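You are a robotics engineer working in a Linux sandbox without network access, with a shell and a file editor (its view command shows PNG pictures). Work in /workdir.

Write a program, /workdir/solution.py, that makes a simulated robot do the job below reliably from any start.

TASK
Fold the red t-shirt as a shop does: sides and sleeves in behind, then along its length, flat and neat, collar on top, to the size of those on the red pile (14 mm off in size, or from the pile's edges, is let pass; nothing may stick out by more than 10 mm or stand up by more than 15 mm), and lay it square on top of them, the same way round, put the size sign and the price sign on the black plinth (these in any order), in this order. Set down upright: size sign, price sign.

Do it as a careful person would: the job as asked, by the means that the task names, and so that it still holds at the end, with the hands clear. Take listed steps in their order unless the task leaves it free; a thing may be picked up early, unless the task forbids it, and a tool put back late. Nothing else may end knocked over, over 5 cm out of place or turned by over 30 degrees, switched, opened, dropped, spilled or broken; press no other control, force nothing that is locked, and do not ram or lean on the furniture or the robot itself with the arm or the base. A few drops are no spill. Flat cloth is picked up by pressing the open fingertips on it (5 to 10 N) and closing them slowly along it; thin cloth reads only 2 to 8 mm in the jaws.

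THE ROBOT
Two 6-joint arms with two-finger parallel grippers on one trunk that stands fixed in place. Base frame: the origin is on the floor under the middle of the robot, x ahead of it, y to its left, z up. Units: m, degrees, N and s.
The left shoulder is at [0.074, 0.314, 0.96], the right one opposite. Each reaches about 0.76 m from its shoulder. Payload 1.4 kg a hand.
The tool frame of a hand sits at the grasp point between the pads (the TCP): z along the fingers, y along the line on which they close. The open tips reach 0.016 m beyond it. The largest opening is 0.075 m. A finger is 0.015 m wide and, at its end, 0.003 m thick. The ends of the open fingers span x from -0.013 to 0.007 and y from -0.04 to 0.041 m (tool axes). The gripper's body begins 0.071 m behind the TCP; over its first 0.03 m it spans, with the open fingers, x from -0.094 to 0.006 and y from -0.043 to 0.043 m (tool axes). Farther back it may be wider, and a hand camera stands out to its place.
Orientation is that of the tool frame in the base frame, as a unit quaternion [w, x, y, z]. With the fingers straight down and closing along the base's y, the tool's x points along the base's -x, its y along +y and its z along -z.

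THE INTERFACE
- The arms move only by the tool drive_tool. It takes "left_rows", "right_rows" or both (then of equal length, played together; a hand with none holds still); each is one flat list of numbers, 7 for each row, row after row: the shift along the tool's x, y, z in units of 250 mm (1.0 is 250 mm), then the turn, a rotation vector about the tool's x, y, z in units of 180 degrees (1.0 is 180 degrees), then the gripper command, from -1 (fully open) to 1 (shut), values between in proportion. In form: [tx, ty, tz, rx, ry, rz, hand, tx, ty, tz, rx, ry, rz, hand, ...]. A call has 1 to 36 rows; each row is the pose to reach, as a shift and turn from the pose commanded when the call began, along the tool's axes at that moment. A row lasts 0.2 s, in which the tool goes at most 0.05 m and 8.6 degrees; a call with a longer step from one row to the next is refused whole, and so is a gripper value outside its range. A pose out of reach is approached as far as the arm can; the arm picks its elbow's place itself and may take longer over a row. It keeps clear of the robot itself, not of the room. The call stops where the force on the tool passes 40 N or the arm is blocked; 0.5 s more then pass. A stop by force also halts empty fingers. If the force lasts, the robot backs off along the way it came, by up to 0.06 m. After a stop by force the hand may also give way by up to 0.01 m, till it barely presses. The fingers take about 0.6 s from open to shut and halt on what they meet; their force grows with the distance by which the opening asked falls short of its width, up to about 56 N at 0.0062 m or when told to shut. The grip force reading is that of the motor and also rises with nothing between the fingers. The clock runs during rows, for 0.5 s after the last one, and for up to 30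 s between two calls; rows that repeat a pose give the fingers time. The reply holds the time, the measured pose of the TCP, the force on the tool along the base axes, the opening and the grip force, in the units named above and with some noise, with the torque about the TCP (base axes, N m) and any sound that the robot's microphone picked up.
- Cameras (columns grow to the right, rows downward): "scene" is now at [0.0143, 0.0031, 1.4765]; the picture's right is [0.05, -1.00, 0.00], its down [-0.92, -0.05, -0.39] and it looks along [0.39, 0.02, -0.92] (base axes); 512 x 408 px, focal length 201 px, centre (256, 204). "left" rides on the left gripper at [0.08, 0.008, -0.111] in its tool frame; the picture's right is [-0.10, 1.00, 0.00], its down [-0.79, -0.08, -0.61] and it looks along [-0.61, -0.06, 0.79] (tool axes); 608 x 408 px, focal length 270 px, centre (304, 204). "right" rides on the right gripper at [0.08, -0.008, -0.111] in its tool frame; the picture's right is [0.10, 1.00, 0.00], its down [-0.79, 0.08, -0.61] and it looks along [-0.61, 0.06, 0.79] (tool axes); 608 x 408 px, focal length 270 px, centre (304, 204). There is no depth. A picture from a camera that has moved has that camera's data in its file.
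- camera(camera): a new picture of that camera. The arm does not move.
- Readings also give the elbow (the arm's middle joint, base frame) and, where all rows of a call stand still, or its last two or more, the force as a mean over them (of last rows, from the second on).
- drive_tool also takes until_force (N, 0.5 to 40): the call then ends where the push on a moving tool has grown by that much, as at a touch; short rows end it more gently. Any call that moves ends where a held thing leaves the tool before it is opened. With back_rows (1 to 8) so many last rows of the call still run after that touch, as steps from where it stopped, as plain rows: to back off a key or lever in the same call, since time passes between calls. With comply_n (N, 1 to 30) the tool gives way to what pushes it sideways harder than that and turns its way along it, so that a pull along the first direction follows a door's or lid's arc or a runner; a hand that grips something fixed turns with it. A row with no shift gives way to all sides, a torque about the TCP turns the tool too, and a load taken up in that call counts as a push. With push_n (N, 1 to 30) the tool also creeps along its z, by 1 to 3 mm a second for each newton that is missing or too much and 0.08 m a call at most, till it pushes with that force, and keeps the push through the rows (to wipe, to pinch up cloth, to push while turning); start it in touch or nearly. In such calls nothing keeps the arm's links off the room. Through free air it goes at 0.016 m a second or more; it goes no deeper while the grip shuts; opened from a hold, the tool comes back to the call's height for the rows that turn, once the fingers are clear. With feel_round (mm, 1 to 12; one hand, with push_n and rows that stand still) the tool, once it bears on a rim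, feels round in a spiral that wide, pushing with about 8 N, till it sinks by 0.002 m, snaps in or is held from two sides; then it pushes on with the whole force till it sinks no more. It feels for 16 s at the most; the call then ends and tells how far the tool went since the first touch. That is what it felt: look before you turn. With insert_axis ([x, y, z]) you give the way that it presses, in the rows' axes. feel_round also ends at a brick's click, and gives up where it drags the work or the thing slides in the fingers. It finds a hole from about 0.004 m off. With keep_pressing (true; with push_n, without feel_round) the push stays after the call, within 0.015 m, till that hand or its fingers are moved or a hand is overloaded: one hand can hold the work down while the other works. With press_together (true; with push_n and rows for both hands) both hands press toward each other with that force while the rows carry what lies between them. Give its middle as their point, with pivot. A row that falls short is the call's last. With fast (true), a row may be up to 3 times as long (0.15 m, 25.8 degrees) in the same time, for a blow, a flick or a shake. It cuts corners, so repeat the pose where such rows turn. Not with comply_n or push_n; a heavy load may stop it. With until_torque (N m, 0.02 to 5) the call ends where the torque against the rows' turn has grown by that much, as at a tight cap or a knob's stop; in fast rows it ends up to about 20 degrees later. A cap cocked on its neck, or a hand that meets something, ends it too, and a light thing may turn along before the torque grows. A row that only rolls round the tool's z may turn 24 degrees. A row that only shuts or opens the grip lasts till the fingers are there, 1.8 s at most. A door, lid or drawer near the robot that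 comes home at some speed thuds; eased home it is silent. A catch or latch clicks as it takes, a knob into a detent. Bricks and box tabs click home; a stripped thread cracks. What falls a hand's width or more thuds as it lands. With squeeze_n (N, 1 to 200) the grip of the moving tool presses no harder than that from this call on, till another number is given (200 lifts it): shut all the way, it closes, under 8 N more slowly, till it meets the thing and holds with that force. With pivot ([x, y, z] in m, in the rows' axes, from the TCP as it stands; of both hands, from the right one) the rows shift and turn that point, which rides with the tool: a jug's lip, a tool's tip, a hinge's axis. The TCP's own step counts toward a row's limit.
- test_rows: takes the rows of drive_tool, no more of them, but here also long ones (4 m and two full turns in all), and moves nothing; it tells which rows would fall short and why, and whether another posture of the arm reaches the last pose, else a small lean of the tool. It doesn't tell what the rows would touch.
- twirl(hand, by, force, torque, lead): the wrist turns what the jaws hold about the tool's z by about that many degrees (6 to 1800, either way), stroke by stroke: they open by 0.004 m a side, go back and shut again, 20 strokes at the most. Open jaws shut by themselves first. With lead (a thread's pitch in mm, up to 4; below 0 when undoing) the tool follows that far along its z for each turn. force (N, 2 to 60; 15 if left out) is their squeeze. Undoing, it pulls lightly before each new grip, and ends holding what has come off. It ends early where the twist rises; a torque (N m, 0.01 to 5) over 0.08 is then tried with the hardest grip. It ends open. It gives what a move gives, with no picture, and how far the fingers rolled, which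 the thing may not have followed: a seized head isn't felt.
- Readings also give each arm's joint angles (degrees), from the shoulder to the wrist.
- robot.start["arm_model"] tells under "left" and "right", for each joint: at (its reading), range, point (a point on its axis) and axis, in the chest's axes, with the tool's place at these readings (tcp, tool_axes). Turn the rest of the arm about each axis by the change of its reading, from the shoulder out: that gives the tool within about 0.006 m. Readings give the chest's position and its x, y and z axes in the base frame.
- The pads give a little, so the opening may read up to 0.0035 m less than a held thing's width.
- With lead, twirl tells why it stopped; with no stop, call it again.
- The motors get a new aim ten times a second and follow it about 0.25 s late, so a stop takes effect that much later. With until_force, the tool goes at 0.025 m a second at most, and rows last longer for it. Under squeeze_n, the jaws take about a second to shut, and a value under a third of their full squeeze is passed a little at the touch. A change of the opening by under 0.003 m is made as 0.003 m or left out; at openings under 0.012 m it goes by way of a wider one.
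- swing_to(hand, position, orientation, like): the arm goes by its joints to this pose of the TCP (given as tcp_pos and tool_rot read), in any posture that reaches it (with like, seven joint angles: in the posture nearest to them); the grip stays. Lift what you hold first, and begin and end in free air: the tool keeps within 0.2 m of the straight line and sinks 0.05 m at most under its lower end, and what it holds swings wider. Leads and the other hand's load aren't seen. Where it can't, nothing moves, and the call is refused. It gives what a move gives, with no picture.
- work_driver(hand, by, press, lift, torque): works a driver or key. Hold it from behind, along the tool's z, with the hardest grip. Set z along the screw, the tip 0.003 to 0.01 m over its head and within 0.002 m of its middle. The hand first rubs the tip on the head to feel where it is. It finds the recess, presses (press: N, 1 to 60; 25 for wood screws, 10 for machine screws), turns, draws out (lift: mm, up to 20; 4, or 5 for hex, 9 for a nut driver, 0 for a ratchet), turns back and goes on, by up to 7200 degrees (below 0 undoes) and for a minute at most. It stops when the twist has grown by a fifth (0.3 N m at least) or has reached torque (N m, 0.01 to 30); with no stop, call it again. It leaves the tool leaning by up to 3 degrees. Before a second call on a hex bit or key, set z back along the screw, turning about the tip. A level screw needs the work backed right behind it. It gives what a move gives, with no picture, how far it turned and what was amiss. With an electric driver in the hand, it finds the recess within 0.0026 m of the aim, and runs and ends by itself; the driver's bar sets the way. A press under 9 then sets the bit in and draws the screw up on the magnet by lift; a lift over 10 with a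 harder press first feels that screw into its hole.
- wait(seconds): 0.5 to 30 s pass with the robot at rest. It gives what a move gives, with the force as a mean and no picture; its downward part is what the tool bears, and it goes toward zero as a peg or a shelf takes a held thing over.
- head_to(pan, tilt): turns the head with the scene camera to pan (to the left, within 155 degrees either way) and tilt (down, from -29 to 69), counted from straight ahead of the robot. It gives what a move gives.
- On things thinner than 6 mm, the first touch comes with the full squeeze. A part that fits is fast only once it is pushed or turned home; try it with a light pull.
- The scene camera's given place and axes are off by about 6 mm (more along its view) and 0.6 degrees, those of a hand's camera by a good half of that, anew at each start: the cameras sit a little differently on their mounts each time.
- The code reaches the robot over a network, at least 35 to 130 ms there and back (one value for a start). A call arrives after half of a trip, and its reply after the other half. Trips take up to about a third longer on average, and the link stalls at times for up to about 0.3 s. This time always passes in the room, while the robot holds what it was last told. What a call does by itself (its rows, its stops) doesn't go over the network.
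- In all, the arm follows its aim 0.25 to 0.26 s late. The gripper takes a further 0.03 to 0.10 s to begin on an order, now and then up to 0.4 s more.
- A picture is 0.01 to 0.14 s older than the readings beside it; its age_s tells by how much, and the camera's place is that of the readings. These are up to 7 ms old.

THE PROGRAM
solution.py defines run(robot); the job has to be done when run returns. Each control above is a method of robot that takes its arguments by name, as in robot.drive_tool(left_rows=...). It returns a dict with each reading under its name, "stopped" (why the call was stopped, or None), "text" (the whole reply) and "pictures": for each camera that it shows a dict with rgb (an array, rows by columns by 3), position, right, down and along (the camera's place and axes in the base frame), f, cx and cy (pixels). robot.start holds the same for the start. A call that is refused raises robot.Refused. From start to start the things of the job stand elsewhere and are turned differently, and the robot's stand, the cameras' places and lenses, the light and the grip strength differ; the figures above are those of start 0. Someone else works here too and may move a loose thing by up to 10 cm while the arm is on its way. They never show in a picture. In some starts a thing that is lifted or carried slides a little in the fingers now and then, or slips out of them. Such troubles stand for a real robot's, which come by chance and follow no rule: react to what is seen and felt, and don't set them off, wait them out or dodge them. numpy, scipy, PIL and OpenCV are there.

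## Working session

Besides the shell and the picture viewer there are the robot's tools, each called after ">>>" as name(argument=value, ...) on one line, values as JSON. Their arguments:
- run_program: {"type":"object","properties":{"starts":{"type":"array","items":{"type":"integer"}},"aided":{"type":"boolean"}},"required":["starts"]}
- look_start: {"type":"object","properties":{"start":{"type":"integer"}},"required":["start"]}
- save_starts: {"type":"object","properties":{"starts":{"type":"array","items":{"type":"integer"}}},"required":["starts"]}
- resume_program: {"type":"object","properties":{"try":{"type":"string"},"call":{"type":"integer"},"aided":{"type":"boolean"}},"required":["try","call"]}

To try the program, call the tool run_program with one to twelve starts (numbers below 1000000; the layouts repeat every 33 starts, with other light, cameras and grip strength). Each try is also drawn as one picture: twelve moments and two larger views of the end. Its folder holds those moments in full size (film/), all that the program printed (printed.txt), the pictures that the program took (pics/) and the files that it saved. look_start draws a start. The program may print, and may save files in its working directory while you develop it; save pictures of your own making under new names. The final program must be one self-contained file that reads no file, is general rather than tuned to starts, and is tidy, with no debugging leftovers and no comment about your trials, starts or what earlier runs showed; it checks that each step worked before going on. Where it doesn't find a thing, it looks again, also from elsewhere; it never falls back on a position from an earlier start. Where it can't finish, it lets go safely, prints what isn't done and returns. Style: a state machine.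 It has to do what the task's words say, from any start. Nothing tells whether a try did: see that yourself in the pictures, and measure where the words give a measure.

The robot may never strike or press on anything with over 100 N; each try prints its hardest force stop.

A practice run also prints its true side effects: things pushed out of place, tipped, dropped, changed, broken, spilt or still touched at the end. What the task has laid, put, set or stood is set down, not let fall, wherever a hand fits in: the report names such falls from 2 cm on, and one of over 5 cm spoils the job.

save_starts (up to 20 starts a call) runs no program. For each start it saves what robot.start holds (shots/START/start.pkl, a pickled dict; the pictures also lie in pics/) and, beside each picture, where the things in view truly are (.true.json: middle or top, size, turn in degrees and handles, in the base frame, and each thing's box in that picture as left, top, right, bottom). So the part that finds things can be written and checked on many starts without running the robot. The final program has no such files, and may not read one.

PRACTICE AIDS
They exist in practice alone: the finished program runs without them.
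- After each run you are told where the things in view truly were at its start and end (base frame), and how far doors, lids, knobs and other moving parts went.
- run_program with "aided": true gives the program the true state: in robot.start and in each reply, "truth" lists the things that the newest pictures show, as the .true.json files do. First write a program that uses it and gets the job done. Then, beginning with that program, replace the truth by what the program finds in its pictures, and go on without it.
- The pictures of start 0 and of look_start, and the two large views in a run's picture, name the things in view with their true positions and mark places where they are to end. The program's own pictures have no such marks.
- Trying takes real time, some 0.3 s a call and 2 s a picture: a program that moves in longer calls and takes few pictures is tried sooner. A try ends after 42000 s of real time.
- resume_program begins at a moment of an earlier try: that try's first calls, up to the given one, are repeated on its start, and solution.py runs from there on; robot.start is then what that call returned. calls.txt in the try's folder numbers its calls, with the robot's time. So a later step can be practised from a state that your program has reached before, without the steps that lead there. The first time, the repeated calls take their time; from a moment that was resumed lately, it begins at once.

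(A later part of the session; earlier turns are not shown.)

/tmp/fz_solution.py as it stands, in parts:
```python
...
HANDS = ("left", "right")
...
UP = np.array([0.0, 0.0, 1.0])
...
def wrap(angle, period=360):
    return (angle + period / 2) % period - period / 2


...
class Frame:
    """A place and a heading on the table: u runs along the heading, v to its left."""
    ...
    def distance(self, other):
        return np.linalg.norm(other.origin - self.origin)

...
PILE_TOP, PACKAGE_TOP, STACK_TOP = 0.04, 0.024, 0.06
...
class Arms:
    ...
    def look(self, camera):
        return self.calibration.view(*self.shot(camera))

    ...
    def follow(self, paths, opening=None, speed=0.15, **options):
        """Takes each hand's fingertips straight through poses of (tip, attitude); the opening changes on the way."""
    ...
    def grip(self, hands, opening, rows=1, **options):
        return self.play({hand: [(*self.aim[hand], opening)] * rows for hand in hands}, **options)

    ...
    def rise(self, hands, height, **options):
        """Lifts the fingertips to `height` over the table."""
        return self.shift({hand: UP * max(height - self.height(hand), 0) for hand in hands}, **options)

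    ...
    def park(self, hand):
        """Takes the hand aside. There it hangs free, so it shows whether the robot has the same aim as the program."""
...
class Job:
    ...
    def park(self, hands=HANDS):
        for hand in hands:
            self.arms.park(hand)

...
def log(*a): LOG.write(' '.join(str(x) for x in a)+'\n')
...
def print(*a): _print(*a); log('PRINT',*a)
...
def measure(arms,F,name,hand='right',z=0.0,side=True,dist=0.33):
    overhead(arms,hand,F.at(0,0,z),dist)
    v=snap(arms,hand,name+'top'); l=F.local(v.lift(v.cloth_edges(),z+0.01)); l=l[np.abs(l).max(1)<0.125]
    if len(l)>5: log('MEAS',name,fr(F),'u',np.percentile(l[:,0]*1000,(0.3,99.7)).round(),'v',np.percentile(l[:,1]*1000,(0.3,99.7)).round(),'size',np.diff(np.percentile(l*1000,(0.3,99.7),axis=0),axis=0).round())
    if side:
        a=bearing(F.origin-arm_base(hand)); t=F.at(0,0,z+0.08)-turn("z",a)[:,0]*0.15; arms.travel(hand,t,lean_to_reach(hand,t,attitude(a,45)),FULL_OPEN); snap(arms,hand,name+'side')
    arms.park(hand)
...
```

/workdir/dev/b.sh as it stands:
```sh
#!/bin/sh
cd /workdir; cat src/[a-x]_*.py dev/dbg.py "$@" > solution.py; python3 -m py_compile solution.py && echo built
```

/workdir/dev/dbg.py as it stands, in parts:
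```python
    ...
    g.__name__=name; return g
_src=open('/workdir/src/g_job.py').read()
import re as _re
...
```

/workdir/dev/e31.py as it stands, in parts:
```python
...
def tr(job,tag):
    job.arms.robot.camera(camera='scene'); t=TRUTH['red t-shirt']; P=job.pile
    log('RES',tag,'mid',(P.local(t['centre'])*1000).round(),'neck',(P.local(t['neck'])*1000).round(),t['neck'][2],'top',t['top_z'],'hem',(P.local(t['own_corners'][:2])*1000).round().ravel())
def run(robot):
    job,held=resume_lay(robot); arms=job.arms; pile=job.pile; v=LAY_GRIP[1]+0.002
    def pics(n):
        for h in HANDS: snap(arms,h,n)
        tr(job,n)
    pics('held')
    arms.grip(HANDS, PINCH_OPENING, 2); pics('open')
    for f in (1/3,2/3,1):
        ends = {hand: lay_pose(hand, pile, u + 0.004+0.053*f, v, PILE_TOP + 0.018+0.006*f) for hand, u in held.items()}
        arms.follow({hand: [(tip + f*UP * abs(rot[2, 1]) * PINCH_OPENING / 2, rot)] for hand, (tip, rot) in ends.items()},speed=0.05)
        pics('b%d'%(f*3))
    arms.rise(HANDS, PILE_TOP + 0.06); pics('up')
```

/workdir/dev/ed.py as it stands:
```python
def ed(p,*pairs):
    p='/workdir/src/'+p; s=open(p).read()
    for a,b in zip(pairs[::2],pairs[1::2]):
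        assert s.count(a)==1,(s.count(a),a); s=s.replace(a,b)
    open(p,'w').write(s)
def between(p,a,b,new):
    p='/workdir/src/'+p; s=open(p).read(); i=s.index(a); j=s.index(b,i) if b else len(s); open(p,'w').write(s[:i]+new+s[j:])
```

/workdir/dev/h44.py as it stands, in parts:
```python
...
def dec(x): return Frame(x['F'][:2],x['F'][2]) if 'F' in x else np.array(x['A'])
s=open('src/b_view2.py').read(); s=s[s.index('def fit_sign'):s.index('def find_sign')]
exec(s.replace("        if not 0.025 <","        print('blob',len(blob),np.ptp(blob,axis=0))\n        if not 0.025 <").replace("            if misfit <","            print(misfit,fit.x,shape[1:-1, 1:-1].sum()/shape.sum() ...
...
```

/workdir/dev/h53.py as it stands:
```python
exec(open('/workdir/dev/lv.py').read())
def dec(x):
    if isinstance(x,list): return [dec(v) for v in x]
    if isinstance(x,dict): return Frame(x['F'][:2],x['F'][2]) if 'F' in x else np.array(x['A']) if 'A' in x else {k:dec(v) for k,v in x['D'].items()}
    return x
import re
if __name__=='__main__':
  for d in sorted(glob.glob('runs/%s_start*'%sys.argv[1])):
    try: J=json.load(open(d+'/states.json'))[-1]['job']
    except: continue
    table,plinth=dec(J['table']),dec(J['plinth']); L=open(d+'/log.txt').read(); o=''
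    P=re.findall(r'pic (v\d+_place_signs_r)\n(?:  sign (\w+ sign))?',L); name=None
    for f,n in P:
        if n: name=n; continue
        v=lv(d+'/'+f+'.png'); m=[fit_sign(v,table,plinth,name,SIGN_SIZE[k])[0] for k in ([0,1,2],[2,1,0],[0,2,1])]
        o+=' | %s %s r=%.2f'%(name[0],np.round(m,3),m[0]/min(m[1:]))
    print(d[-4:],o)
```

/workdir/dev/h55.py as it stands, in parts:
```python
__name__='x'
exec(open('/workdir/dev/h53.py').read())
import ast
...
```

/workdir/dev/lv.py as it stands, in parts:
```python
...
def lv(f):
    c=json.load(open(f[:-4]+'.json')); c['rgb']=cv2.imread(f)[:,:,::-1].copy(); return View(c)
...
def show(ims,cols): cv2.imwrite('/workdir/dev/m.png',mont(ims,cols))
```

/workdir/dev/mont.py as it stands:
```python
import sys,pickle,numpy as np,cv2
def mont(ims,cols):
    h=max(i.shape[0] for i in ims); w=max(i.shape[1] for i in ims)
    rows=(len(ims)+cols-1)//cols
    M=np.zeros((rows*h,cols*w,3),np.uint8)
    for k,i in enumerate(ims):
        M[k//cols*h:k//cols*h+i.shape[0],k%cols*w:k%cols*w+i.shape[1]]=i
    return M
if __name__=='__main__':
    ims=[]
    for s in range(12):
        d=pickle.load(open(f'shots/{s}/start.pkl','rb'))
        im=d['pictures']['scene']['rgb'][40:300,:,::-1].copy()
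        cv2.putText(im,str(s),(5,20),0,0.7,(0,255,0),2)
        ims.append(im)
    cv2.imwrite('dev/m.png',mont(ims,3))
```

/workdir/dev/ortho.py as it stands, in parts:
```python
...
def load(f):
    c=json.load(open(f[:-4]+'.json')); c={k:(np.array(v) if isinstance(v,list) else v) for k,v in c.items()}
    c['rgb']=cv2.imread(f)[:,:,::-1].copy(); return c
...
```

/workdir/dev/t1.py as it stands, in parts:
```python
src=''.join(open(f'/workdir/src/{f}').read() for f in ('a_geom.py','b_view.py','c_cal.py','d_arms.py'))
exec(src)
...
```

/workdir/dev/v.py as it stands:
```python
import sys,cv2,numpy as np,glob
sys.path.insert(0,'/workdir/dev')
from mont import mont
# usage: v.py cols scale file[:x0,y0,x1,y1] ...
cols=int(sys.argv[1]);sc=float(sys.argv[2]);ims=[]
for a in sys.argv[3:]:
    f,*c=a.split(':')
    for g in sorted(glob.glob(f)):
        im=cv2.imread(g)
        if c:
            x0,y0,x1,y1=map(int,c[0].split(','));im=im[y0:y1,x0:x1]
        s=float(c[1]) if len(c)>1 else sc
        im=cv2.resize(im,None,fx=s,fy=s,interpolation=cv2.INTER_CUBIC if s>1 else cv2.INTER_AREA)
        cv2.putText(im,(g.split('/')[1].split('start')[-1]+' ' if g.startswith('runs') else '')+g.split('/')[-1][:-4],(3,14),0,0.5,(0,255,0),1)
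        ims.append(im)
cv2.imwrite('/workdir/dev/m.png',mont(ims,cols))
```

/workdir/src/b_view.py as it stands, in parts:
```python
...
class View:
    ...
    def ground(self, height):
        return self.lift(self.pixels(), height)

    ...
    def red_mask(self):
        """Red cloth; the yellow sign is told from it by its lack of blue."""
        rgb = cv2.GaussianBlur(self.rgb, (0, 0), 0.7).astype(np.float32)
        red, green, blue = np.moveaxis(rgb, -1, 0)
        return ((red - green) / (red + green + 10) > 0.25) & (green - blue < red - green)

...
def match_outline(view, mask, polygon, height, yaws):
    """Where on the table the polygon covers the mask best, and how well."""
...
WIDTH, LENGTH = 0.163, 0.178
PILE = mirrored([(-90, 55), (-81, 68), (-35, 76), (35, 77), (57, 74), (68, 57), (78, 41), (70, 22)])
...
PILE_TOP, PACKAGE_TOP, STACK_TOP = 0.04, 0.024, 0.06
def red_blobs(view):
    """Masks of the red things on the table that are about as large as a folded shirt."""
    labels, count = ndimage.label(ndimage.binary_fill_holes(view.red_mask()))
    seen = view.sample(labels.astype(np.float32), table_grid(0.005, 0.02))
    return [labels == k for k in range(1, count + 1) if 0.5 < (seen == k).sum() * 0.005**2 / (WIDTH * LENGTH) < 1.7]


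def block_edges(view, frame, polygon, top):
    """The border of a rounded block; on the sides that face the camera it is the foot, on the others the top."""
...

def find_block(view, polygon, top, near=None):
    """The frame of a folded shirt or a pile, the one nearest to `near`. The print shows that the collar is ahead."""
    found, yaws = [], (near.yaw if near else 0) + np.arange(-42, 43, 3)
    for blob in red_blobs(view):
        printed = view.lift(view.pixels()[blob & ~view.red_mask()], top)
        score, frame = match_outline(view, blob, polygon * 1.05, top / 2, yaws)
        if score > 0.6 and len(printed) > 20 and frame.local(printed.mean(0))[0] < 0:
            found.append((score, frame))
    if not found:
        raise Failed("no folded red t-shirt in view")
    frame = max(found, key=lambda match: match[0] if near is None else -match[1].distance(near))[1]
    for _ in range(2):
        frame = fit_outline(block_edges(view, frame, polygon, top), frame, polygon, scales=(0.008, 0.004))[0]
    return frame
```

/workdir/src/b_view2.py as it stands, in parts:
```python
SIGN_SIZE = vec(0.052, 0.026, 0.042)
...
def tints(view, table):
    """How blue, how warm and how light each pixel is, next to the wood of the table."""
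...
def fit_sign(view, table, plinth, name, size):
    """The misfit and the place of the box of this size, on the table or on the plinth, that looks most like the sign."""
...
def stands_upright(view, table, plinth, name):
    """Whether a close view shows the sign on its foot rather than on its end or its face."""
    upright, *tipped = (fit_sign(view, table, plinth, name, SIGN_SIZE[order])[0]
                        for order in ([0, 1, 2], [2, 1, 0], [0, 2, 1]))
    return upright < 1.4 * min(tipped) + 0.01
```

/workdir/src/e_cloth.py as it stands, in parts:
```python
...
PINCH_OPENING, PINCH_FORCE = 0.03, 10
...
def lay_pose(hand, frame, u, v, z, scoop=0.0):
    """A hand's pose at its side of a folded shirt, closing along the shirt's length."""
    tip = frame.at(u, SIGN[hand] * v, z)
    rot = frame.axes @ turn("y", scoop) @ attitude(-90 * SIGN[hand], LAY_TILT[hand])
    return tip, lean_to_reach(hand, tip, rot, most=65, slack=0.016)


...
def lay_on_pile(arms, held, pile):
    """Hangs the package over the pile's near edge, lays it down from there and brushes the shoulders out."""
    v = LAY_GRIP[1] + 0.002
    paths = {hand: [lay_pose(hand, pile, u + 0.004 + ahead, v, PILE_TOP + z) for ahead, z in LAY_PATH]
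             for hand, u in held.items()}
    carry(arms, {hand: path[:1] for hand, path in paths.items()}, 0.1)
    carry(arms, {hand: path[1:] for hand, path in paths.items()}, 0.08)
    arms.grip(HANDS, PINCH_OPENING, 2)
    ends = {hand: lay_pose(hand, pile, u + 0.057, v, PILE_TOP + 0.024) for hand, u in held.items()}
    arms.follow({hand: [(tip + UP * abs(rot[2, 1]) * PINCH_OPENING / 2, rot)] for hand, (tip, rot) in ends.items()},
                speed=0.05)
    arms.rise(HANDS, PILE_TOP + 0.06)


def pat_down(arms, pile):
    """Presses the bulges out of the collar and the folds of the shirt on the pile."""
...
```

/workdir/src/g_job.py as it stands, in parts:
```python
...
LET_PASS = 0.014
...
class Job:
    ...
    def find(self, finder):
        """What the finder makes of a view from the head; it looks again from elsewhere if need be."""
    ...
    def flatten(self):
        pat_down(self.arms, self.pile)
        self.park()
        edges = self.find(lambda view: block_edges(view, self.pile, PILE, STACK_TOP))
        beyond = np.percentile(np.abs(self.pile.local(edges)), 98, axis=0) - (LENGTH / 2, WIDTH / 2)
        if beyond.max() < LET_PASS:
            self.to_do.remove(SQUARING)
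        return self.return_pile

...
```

```bash
cd /workdir; grep RES runs/062_start2251/log.txt; python3 dev/v.py 4 0.8 runs/062_start2251/v*.png
```

```text
RES held mid [-11.  -7.] neck [51. -3.] 0.814 top 0.831 hem [ 40.   7.  43. -26.]
RES open mid [-12.  -6.] neck [60. -2.] 0.813 top 0.833 hem [ 42.   7.  51. -25.]
RES b1 mid [-10.  -6.] neck [77. -5.] 0.8 top 0.826 hem [ 43.   7.  53. -25.]
RES b2 mid [-1. -7.] neck [93. -6.] 0.8 top 0.83 hem [ 50.   9.  56. -25.]
RES b3 mid [ 6. -5.] neck [103. -10.] 0.794 top 0.833 hem [ 52.  11.  57. -27.]
RES up mid [ 4. -6.] neck [ 95. -14.] 0.765 top 0.815 hem [ 52.  11.  57. -27.]
```

View /workdir/dev/m.png

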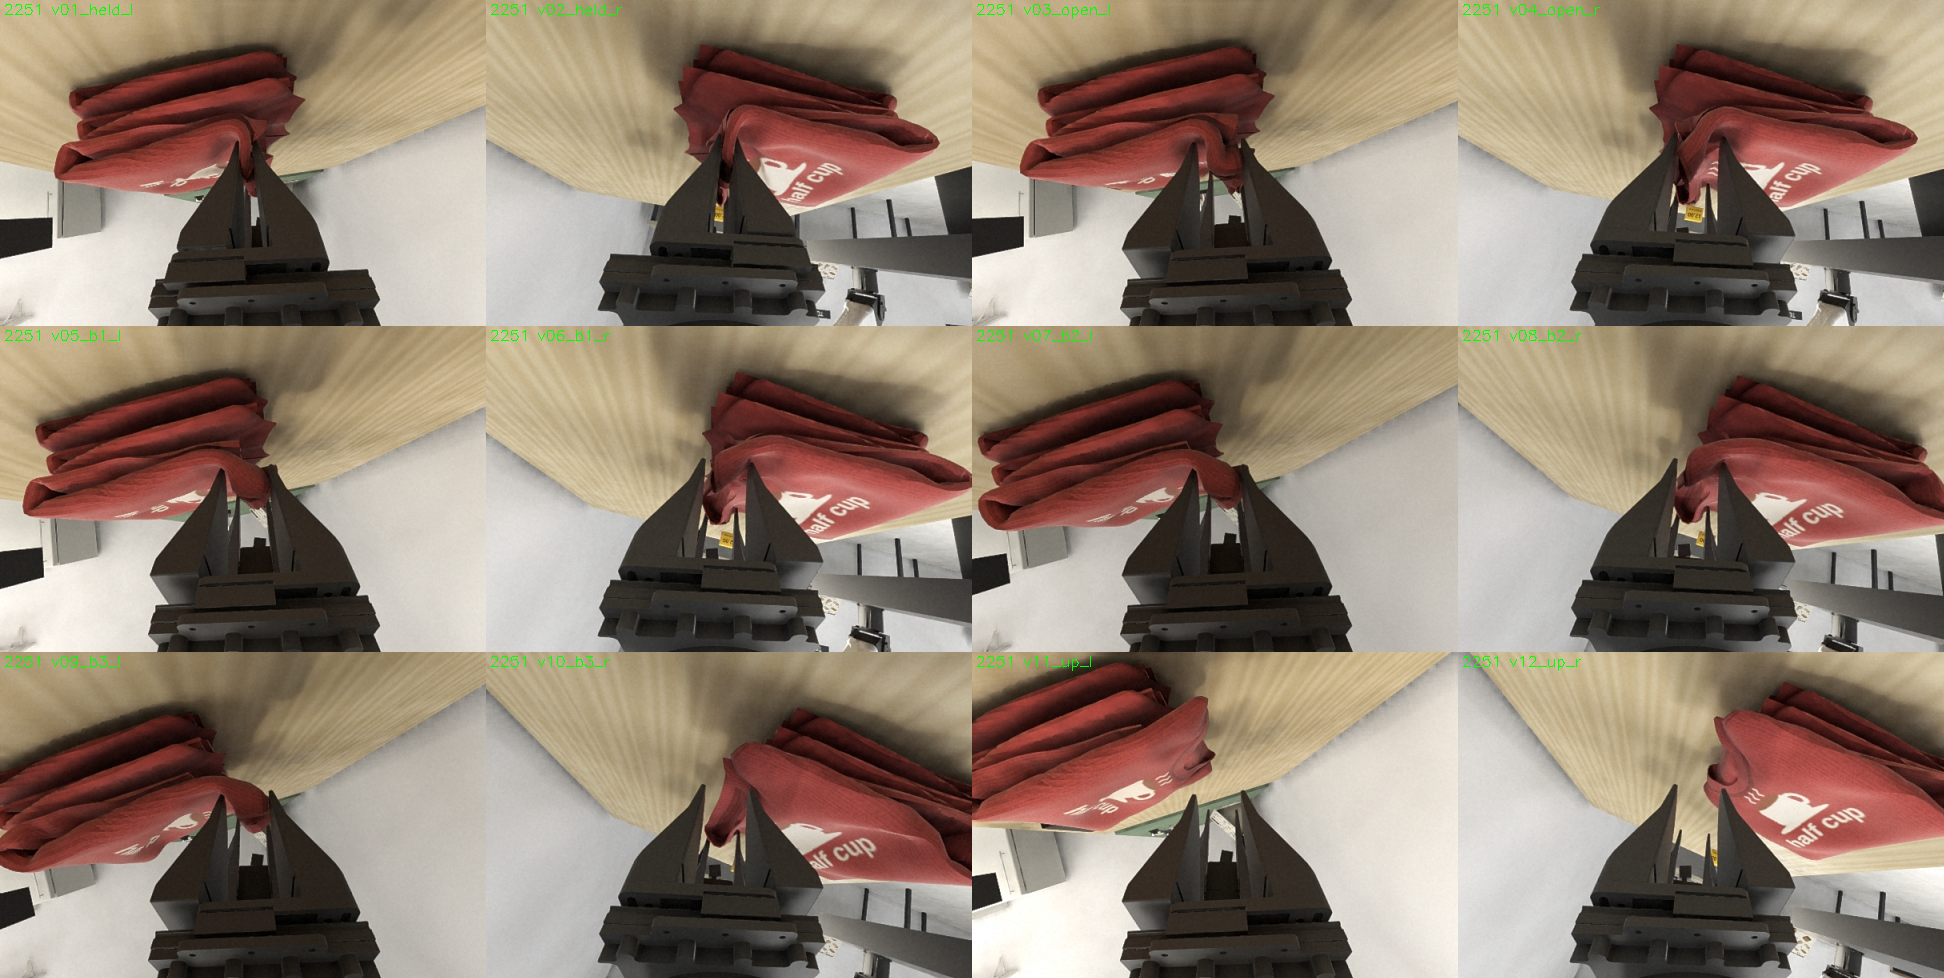

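```bash
cd /workdir; python3 - <<'E'
exec(open('/workdir/dev/ed.py').read())
ed('e_cloth.py','''    ends = {hand: lay_pose(hand, pile, u + 0.057, v, PILE_TOP + 0.024) for hand, u in held.items()}
    arms.follow({hand: [(tip + UP * abs(rot[2, 1]) * PINCH_OPENING / 2, rot)] for hand, (tip, rot) in ends.items()},
                speed=0.05)
''','''    for ahead, opening in ((0.027, 0.07), (0.057, PINCH_OPENING)):  # the shoulders fall once the outer finger is clear
        ends = {hand: lay_pose(hand, pile, u + ahead, v, PILE_TOP + 0.024) for hand, u in held.items()}
        arms.follow({hand: [(tip + UP * abs(rot[2, 1]) * opening / 2, rot)] for hand, (tip, rot) in ends.items()},
                    opening, speed=0.05)
''')
s=open('dev/e31.py').read(); s=s[:s.index("    pics('held')")]+'''    arms.grip(HANDS, PINCH_OPENING, 2)
    for ahead, opening in ((0.027, 0.07), (0.057, PINCH_OPENING)):
        ends = {hand: lay_pose(hand, pile, u + ahead, v, PILE_TOP + 0.024) for hand, u in held.items()}
        arms.follow({hand: [(tip + UP * abs(rot[2, 1]) * opening / 2, rot)] for hand, (tip, rot) in ends.items()},
                    opening, speed=0.05)
        pics('b')
    arms.rise(HANDS, PILE_TOP + 0.06); pics('up')
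    pat_down(arms,pile); job.park(); tr(job,'patted'); measure(arms,pile,'laid',z=0.045)
'''
open('dev/e31.py','w').write(s)
E
dev/b.sh dev/e31.py
```

```text
built
```

>>> resume_program(try="061_start2251", call=219, aided=true)

```text
start 2251: the program ran to its end; ended at 512 s after 28 calls; force stops 0; side effects: tee pile was pushed out of place; picture: runs/063_start2251/film.png
truly, at the start (base frame, m): red t-shirt middle [0.538, -0.023, 0.742], its own corners (two of the hem, then the upper outer ends) [[0.35, -0.15, 0.742], [0.364, 0.119, 0.744], [0.635, 0.181, 0.743], [0.616, -0.236, 0.743]], the middle of its top edge [0.698, -0.031, 0.742], 100% lying open; size sign middle [0.366, 0.262, 0.761], turned 30.0 degrees; black plinth top [0.365, -0.44, 0.755], turned -90.0 degrees; price sign middle [0.405, 0.138, 0.761], turned 33.0 degrees; folded red t-shirt middle [0.583, -0.371, 0.77], turned -101.0 degrees; folded red t-shirt middle [0.58, -0.375, 0.75], turned -103.0 degrees
truly, at the end (base frame, m): red t-shirt middle [0.523, -0.131, 0.791], its own corners (two of the hem, then the upper outer ends) [[0.575, -0.11, 0.789], [0.589, -0.142, 0.791], [0.533, -0.093, 0.797], [0.55, -0.163, 0.789]], the middle of its top edge [0.608, -0.12, 0.782], 29% lying open; size sign middle [0.368, 0.359, 0.761], turned -1.0 degrees; black plinth top [0.365, -0.44, 0.755], turned -90.0 degrees; price sign middle [0.489, 0.385, 0.761], turned -1.0 degrees
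```

```bash
cd /workdir; grep -E "RES|MEAS" runs/063_start2251/log.txt; python3 dev/v.py 4 0.7 runs/063_start2251/v*.png
```

```text
RES b mid [-11.  -7.] neck [73. -9.] 0.782 top 0.814 hem [ 42.   7.  53. -27.]
RES b mid [-11.  -7.] neck [75. -8.] 0.782 top 0.811 hem [ 42.   7.  53. -27.]
RES up mid [-11.  -7.] neck [75. -8.] 0.782 top 0.811 hem [ 42.   7.  53. -27.]
RES patted mid [-11.  -7.] neck [75. -8.] 0.782 top 0.809 hem [ 43.   7.  53. -27.]
MEAS laid (0.5331 -0.1224 7.8) u [-107.   83.] v [-88.  76.] size [[190. 165.]]
```

View /workdir/dev/m.png

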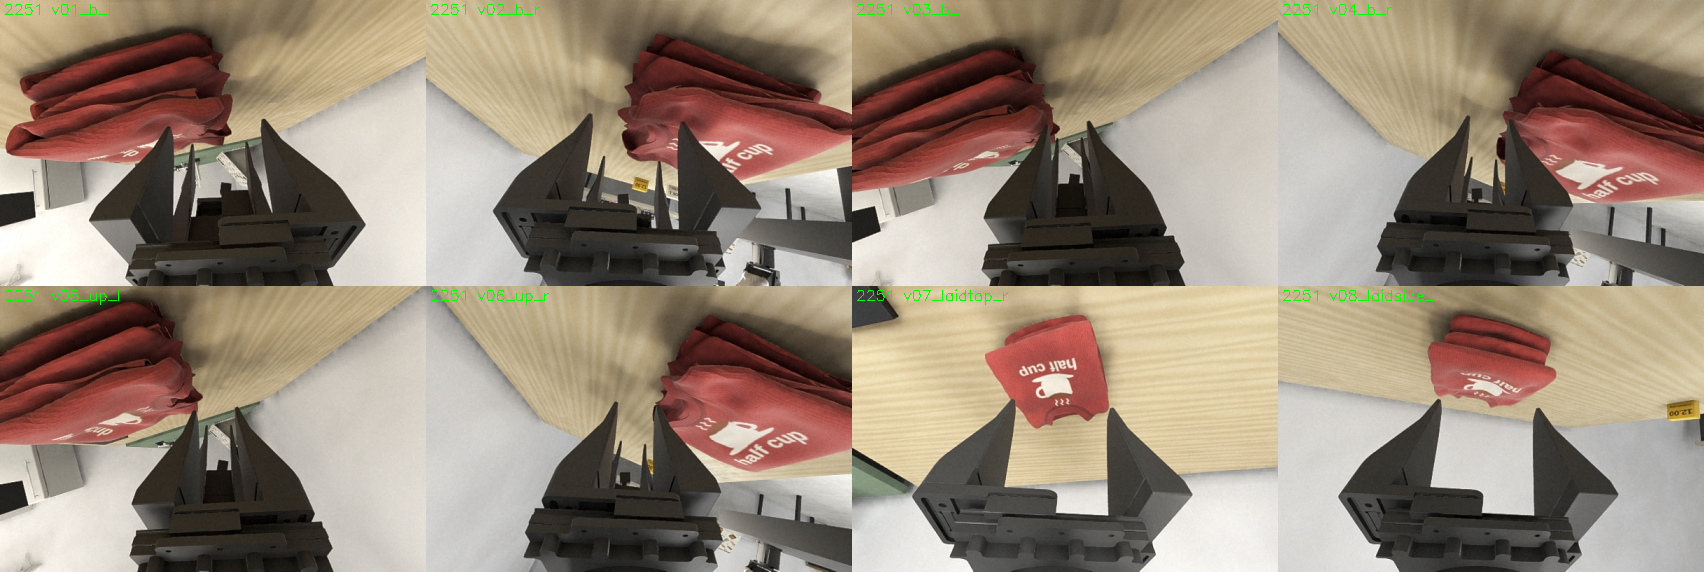

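```bash
cd /workdir; python3 - <<'E'
exec(open('/workdir/dev/ed.py').read())
between('b_view.py','def find_block','    if not found:','''def print_place(view, frame, top):
    """How far ahead of a folded shirt's middle its print lies: below zero if the collar is ahead."""
    red = view.red_mask()
    local = frame.local(view.ground(top)[ndimage.binary_fill_holes(red) & ~red])
    ahead = local[np.abs(local).max(1, initial=0) < LENGTH / 2, 0]
    return ahead.mean() if len(ahead) > 20 else np.inf


def find_block(view, polygon, top, near=None):
    """The frame of a folded shirt or a pile with its collar ahead, the one nearest to `near`."""
    found, yaws = [], (near.yaw if near else 0) + np.arange(-42, 43, 3)
    for blob in red_blobs(view):
        score, frame = match_outline(view, blob, polygon * 1.05, top / 2, yaws)
        if score > 0.6 and print_place(view, frame, top) < (0.04 if near else 0):
            found.append((score, frame))
''')
ed('g_job.py','''        edges = self.find(lambda view: block_edges(view, self.pile, PILE, STACK_TOP))
        beyond = np.percentile(np.abs(self.pile.local(edges)), 98, axis=0) - (LENGTH / 2, WIDTH / 2)
        if beyond.max() < LET_PASS:
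''','''        view = self.arms.look("scene")
        beyond = np.abs(self.pile.local(block_edges(view, self.pile, PILE, STACK_TOP))) - (LENGTH / 2, WIDTH / 2)
        if (beyond > LET_PASS).sum() < 0.02 * len(beyond) and print_place(view, self.pile, STACK_TOP) < 0:
''')
E
sed -n '/def print_place/,$p' src/b_view.py | tail -12
cat > dev/h56.py <<'E'
__name__='x'
exec(open('/workdir/dev/h53.py').read())
ims=[]
for d in ['runs/061_start2135','runs/061_start2247','runs/060_start2231','runs/056_start2206','runs/060_start2225']:
    J=json.load(open(d+'/states.json'))[-1]['job']
    table,plinth=dec(J['table']),dec(J['plinth']); L=open(d+'/log.txt').read()
    for f,n in re.findall(r'pic (v\d+_place_signs_r)\n(?:  sign (\w+ sign))?',L):
        if n: name=n; continue
        if name[0]!='s': continue
        view=lv(d+'/'+f+'.png'); blue,_,light=tints(view,table)
        cloth = ndimage.binary_dilation(ndimage.binary_fill_holes(view.red_mask()))
        wood = ((np.abs(blue - 1) < 0.08) & (light > 0.5) & ~cloth) + np.float32(1e-6)
        gloss = cv2.blur(blue * wood, (81, 81)) / cv2.blur(wood, (81, 81))
        s = np.clip((blue - gloss - 0.02) / 0.14, 0, 1) * np.clip((light - 0.45) / 0.2, 0, 1) * ~cloth
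        ims.append(np.hstack([view.rgb[20:260,220:400,::-1],np.repeat((s[20:260,220:400,None]*255).astype(np.uint8),3,2)]))
show(ims,5)
E
python3 dev/h56.py
```

```text
    """The frame of a folded shirt or a pile with its collar ahead, the one nearest to `near`."""
    found, yaws = [], (near.yaw if near else 0) + np.arange(-42, 43, 3)
    for blob in red_blobs(view):
        score, frame = match_outline(view, blob, polygon * 1.05, top / 2, yaws)
        if score > 0.6 and print_place(view, frame, top) < (0.04 if near else 0):
            found.append((score, frame))
    if not found:
        raise Failed("no folded red t-shirt in view")
    frame = max(found, key=lambda match: match[0] if near is None else -match[1].distance(near))[1]
    for _ in range(2):
        frame = fit_outline(block_edges(view, frame, polygon, top), frame, polygon, scales=(0.008, 0.004))[0]
    return frame
```

View /workdir/dev/m.png

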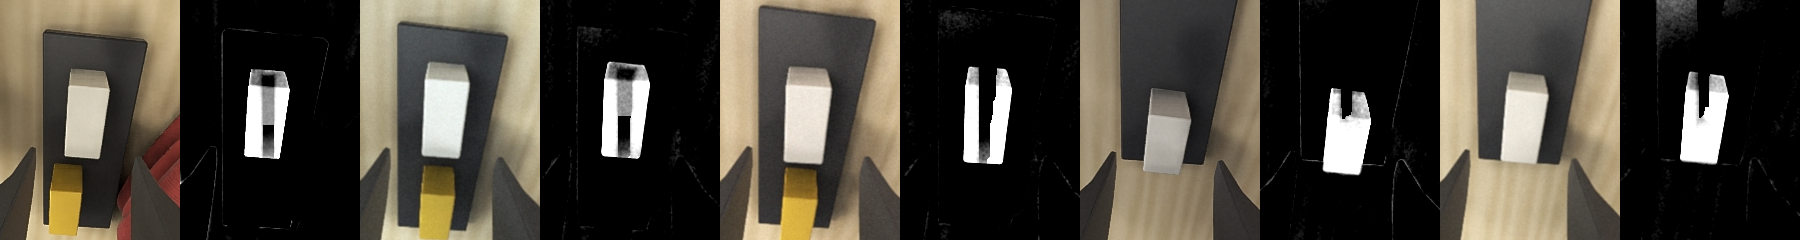

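```bash
cd /workdir; python3 - <<'E'
exec(open('/workdir/dev/ed.py').read())
ed('b_view2.py','''        wood = ((np.abs(blue - 1) < 0.08) & (light > 0.5) & ~cloth) + np.float32(1e-6)
        gloss = cv2.blur(blue * wood, (81, 81)) / cv2.blur(wood, (81, 81))
''','''        wood = ((np.abs(blue - 1) < 0.08) & (light > 0.5) & ~cloth).astype(np.float32)
        gloss = (cv2.blur(blue * wood, (81, 81)) + 0.02) / (cv2.blur(wood, (81, 81)) + 0.02)
''')
E
python3 dev/h53.py 056 | grep '|' ; python3 dev/h53.py '06[01]' | sed -e 's/ 0.25 \]/]/g'
```

```text
2188  | s [0.006 0.022 0.25 ] r=0.26 | p [0.01  0.017 0.25 ] r=0.63
2189  | s [0.009 0.014 0.25 ] r=0.64 | p [0.007 0.011 0.25 ] r=0.66
2190  | s [0.007 0.01  0.25 ] r=0.74 | p [0.007 0.008 0.25 ] r=0.88
2193  | p [0.009 0.016 0.25 ] r=0.57 | s [0.006 0.025 0.25 ] r=0.24
2195  | s [0.007 0.013 0.25 ] r=0.56 | p [0.007 0.01  0.25 ] r=0.74
2196  | p [0.008 0.009 0.25 ] r=0.87 | s [0.006 0.044 0.25 ] r=0.15
2199  | s [0.006 0.014 0.25 ] r=0.45 | p [0.008 0.008 0.25 ] r=0.99
2202  | p [0.007 0.008 0.25 ] r=0.93 | s [0.004 0.023 0.196] r=0.18
2203  | s [0.009 0.009 0.25 ] r=0.96 | p [0.008 0.009 0.25 ] r=0.90
2206  | s [0.043 0.012 0.219] r=3.55 | p [0.006 0.01  0.25 ] r=0.62
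2215  | p [0.007 0.007] r=0.99 | s [0.004 0.025 0.249] r=0.16
2219  | s [0.004 0.019] r=0.19 | p [0.004 0.013] r=0.34
2224  | s [0.007 0.016] r=0.44 | p [0.006 0.011] r=0.54
2225  | s [0.007 0.015 0.249] r=0.47 | p [0.007 0.009] r=0.77
2230  | p [0.007 0.014] r=0.51 | s [0.023 0.052 0.234] r=0.44
2231  | p [0.009 0.008 0.234] r=1.14 | s [0.005 0.015] r=0.35
2233  | s [0.009 0.017] r=0.54 | p [0.039 0.024] r=1.58
2234  | p [0.01  0.006] r=1.52 | s [0.014 0.047 0.146] r=0.29
2236  | s [0.009 0.015] r=0.59 | p [0.007 0.009] r=0.73
2237  | s [0.009 0.011] r=0.82 | p [0.01  0.005] r=1.95
2240  | s [0.01  0.012] r=0.89 | p [0.012 0.007] r=1.70
2242  | p [0.011 0.014] r=0.74 | s [0.006 0.023] r=0.26
2135  | p [0.007 0.008] r=0.83 | s [0.004 0.026 0.183] r=0.17
2200  | s [0.005 0.016] r=0.33 | p [0.04  0.026] r=1.56
2203  | s [0.008 0.01 ] r=0.83 | p [0.007 0.009] r=0.77
2230  | p [0.008 0.009] r=0.88 | s [0.02  0.052 0.231] r=0.39
2244  | s [0.006 0.014] r=0.44 | p [0.007 0.011] r=0.65
2245  | s [0.007 0.013] r=0.51 | p [0.006 0.013] r=0.48
2246  | p [0.01  0.015] r=0.67 | s [0.007 0.024] r=0.30
2247  | p [0.008 0.01 ] r=0.82 | s [0.005 0.026] r=0.20
2249  | p [0.007 0.012] r=0.54 | s [0.005 0.034] r=0.15
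2250  | p [0.005 0.015] r=0.32 | s [0.005 0.044 0.242] r=0.12
2251 
2253  | p [0.006 0.009] r=0.75 | s [0.029 0.065] r=0.45
```

```bash
cd /workdir; python3 - <<'E'
exec(open('/workdir/dev/ed.py').read())
ed('b_view2.py','return upright < 1.4 * min(tipped) + 0.01','return upright < 1.6 * min(tipped) + 0.01')
E
grep -n "gloss\|upright <" src/b_view2.py
cat > dev/h57.py <<'E'
__name__='x'
exec(open('/workdir/dev/h53.py').read())
R=[]
for d in sorted(sum((glob.glob('runs/%s_start*'%a) for a in sys.argv[1:]),[])):
    J=json.load(open(d+'/states.json'))[-1]['job']
    table,plinth=dec(J['table']),dec(J['plinth']); L=open(d+'/log.txt').read()
    for f,x,y,yaw in re.findall(r'pic (\S+)\n  sign size sign \((\S+) (\S+) (\S+)\)',L):
        m,b=fit_sign(lv(d+'/'+f+'.png'),table,plinth,'size sign',SIGN_SIZE)
        e=(b.frame.distance(Frame((float(x),float(y)),0))*1000,abs(wrap(b.frame.yaw-float(yaw),180))) if b else (99,99)
        R.append((m,*e))
        if m>0.15 or e[0]>2 or e[1]>10: print(d[5:],f,round(m,3),np.round(e,1))
print(len(R),np.percentile(R,(50,90,99,100),axis=0).round(3))
E
timeout 560 python3 dev/h57.py 056 060 061
```

```text
51:        gloss = (cv2.blur(blue * wood, (81, 81)) + 0.02) / (cv2.blur(wood, (81, 81)) + 0.02)
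52:        strength = np.clip((blue - gloss - 0.02) / 0.14, 0, 1) * np.clip((light - 0.45) / 0.2, 0, 1) * ~cloth
101:    return upright < 1.6 * min(tipped) + 0.01
056_start2206 v06_clear_room_s 0.179 [0.1 0.2]
056_start2206 v62_place_signs_s 0.155 [0. 0.]
061_start2200 v08_clear_room_l 0.163 [0.7 0.3]
061_start2200 v09_clear_room_l 0.171 [0.1 0. ]
356 [[0.027 0.043 0.027]
 [0.076 0.072 0.054]
 [0.152 0.292 0.401]
 [0.179 0.717 1.451]]
```

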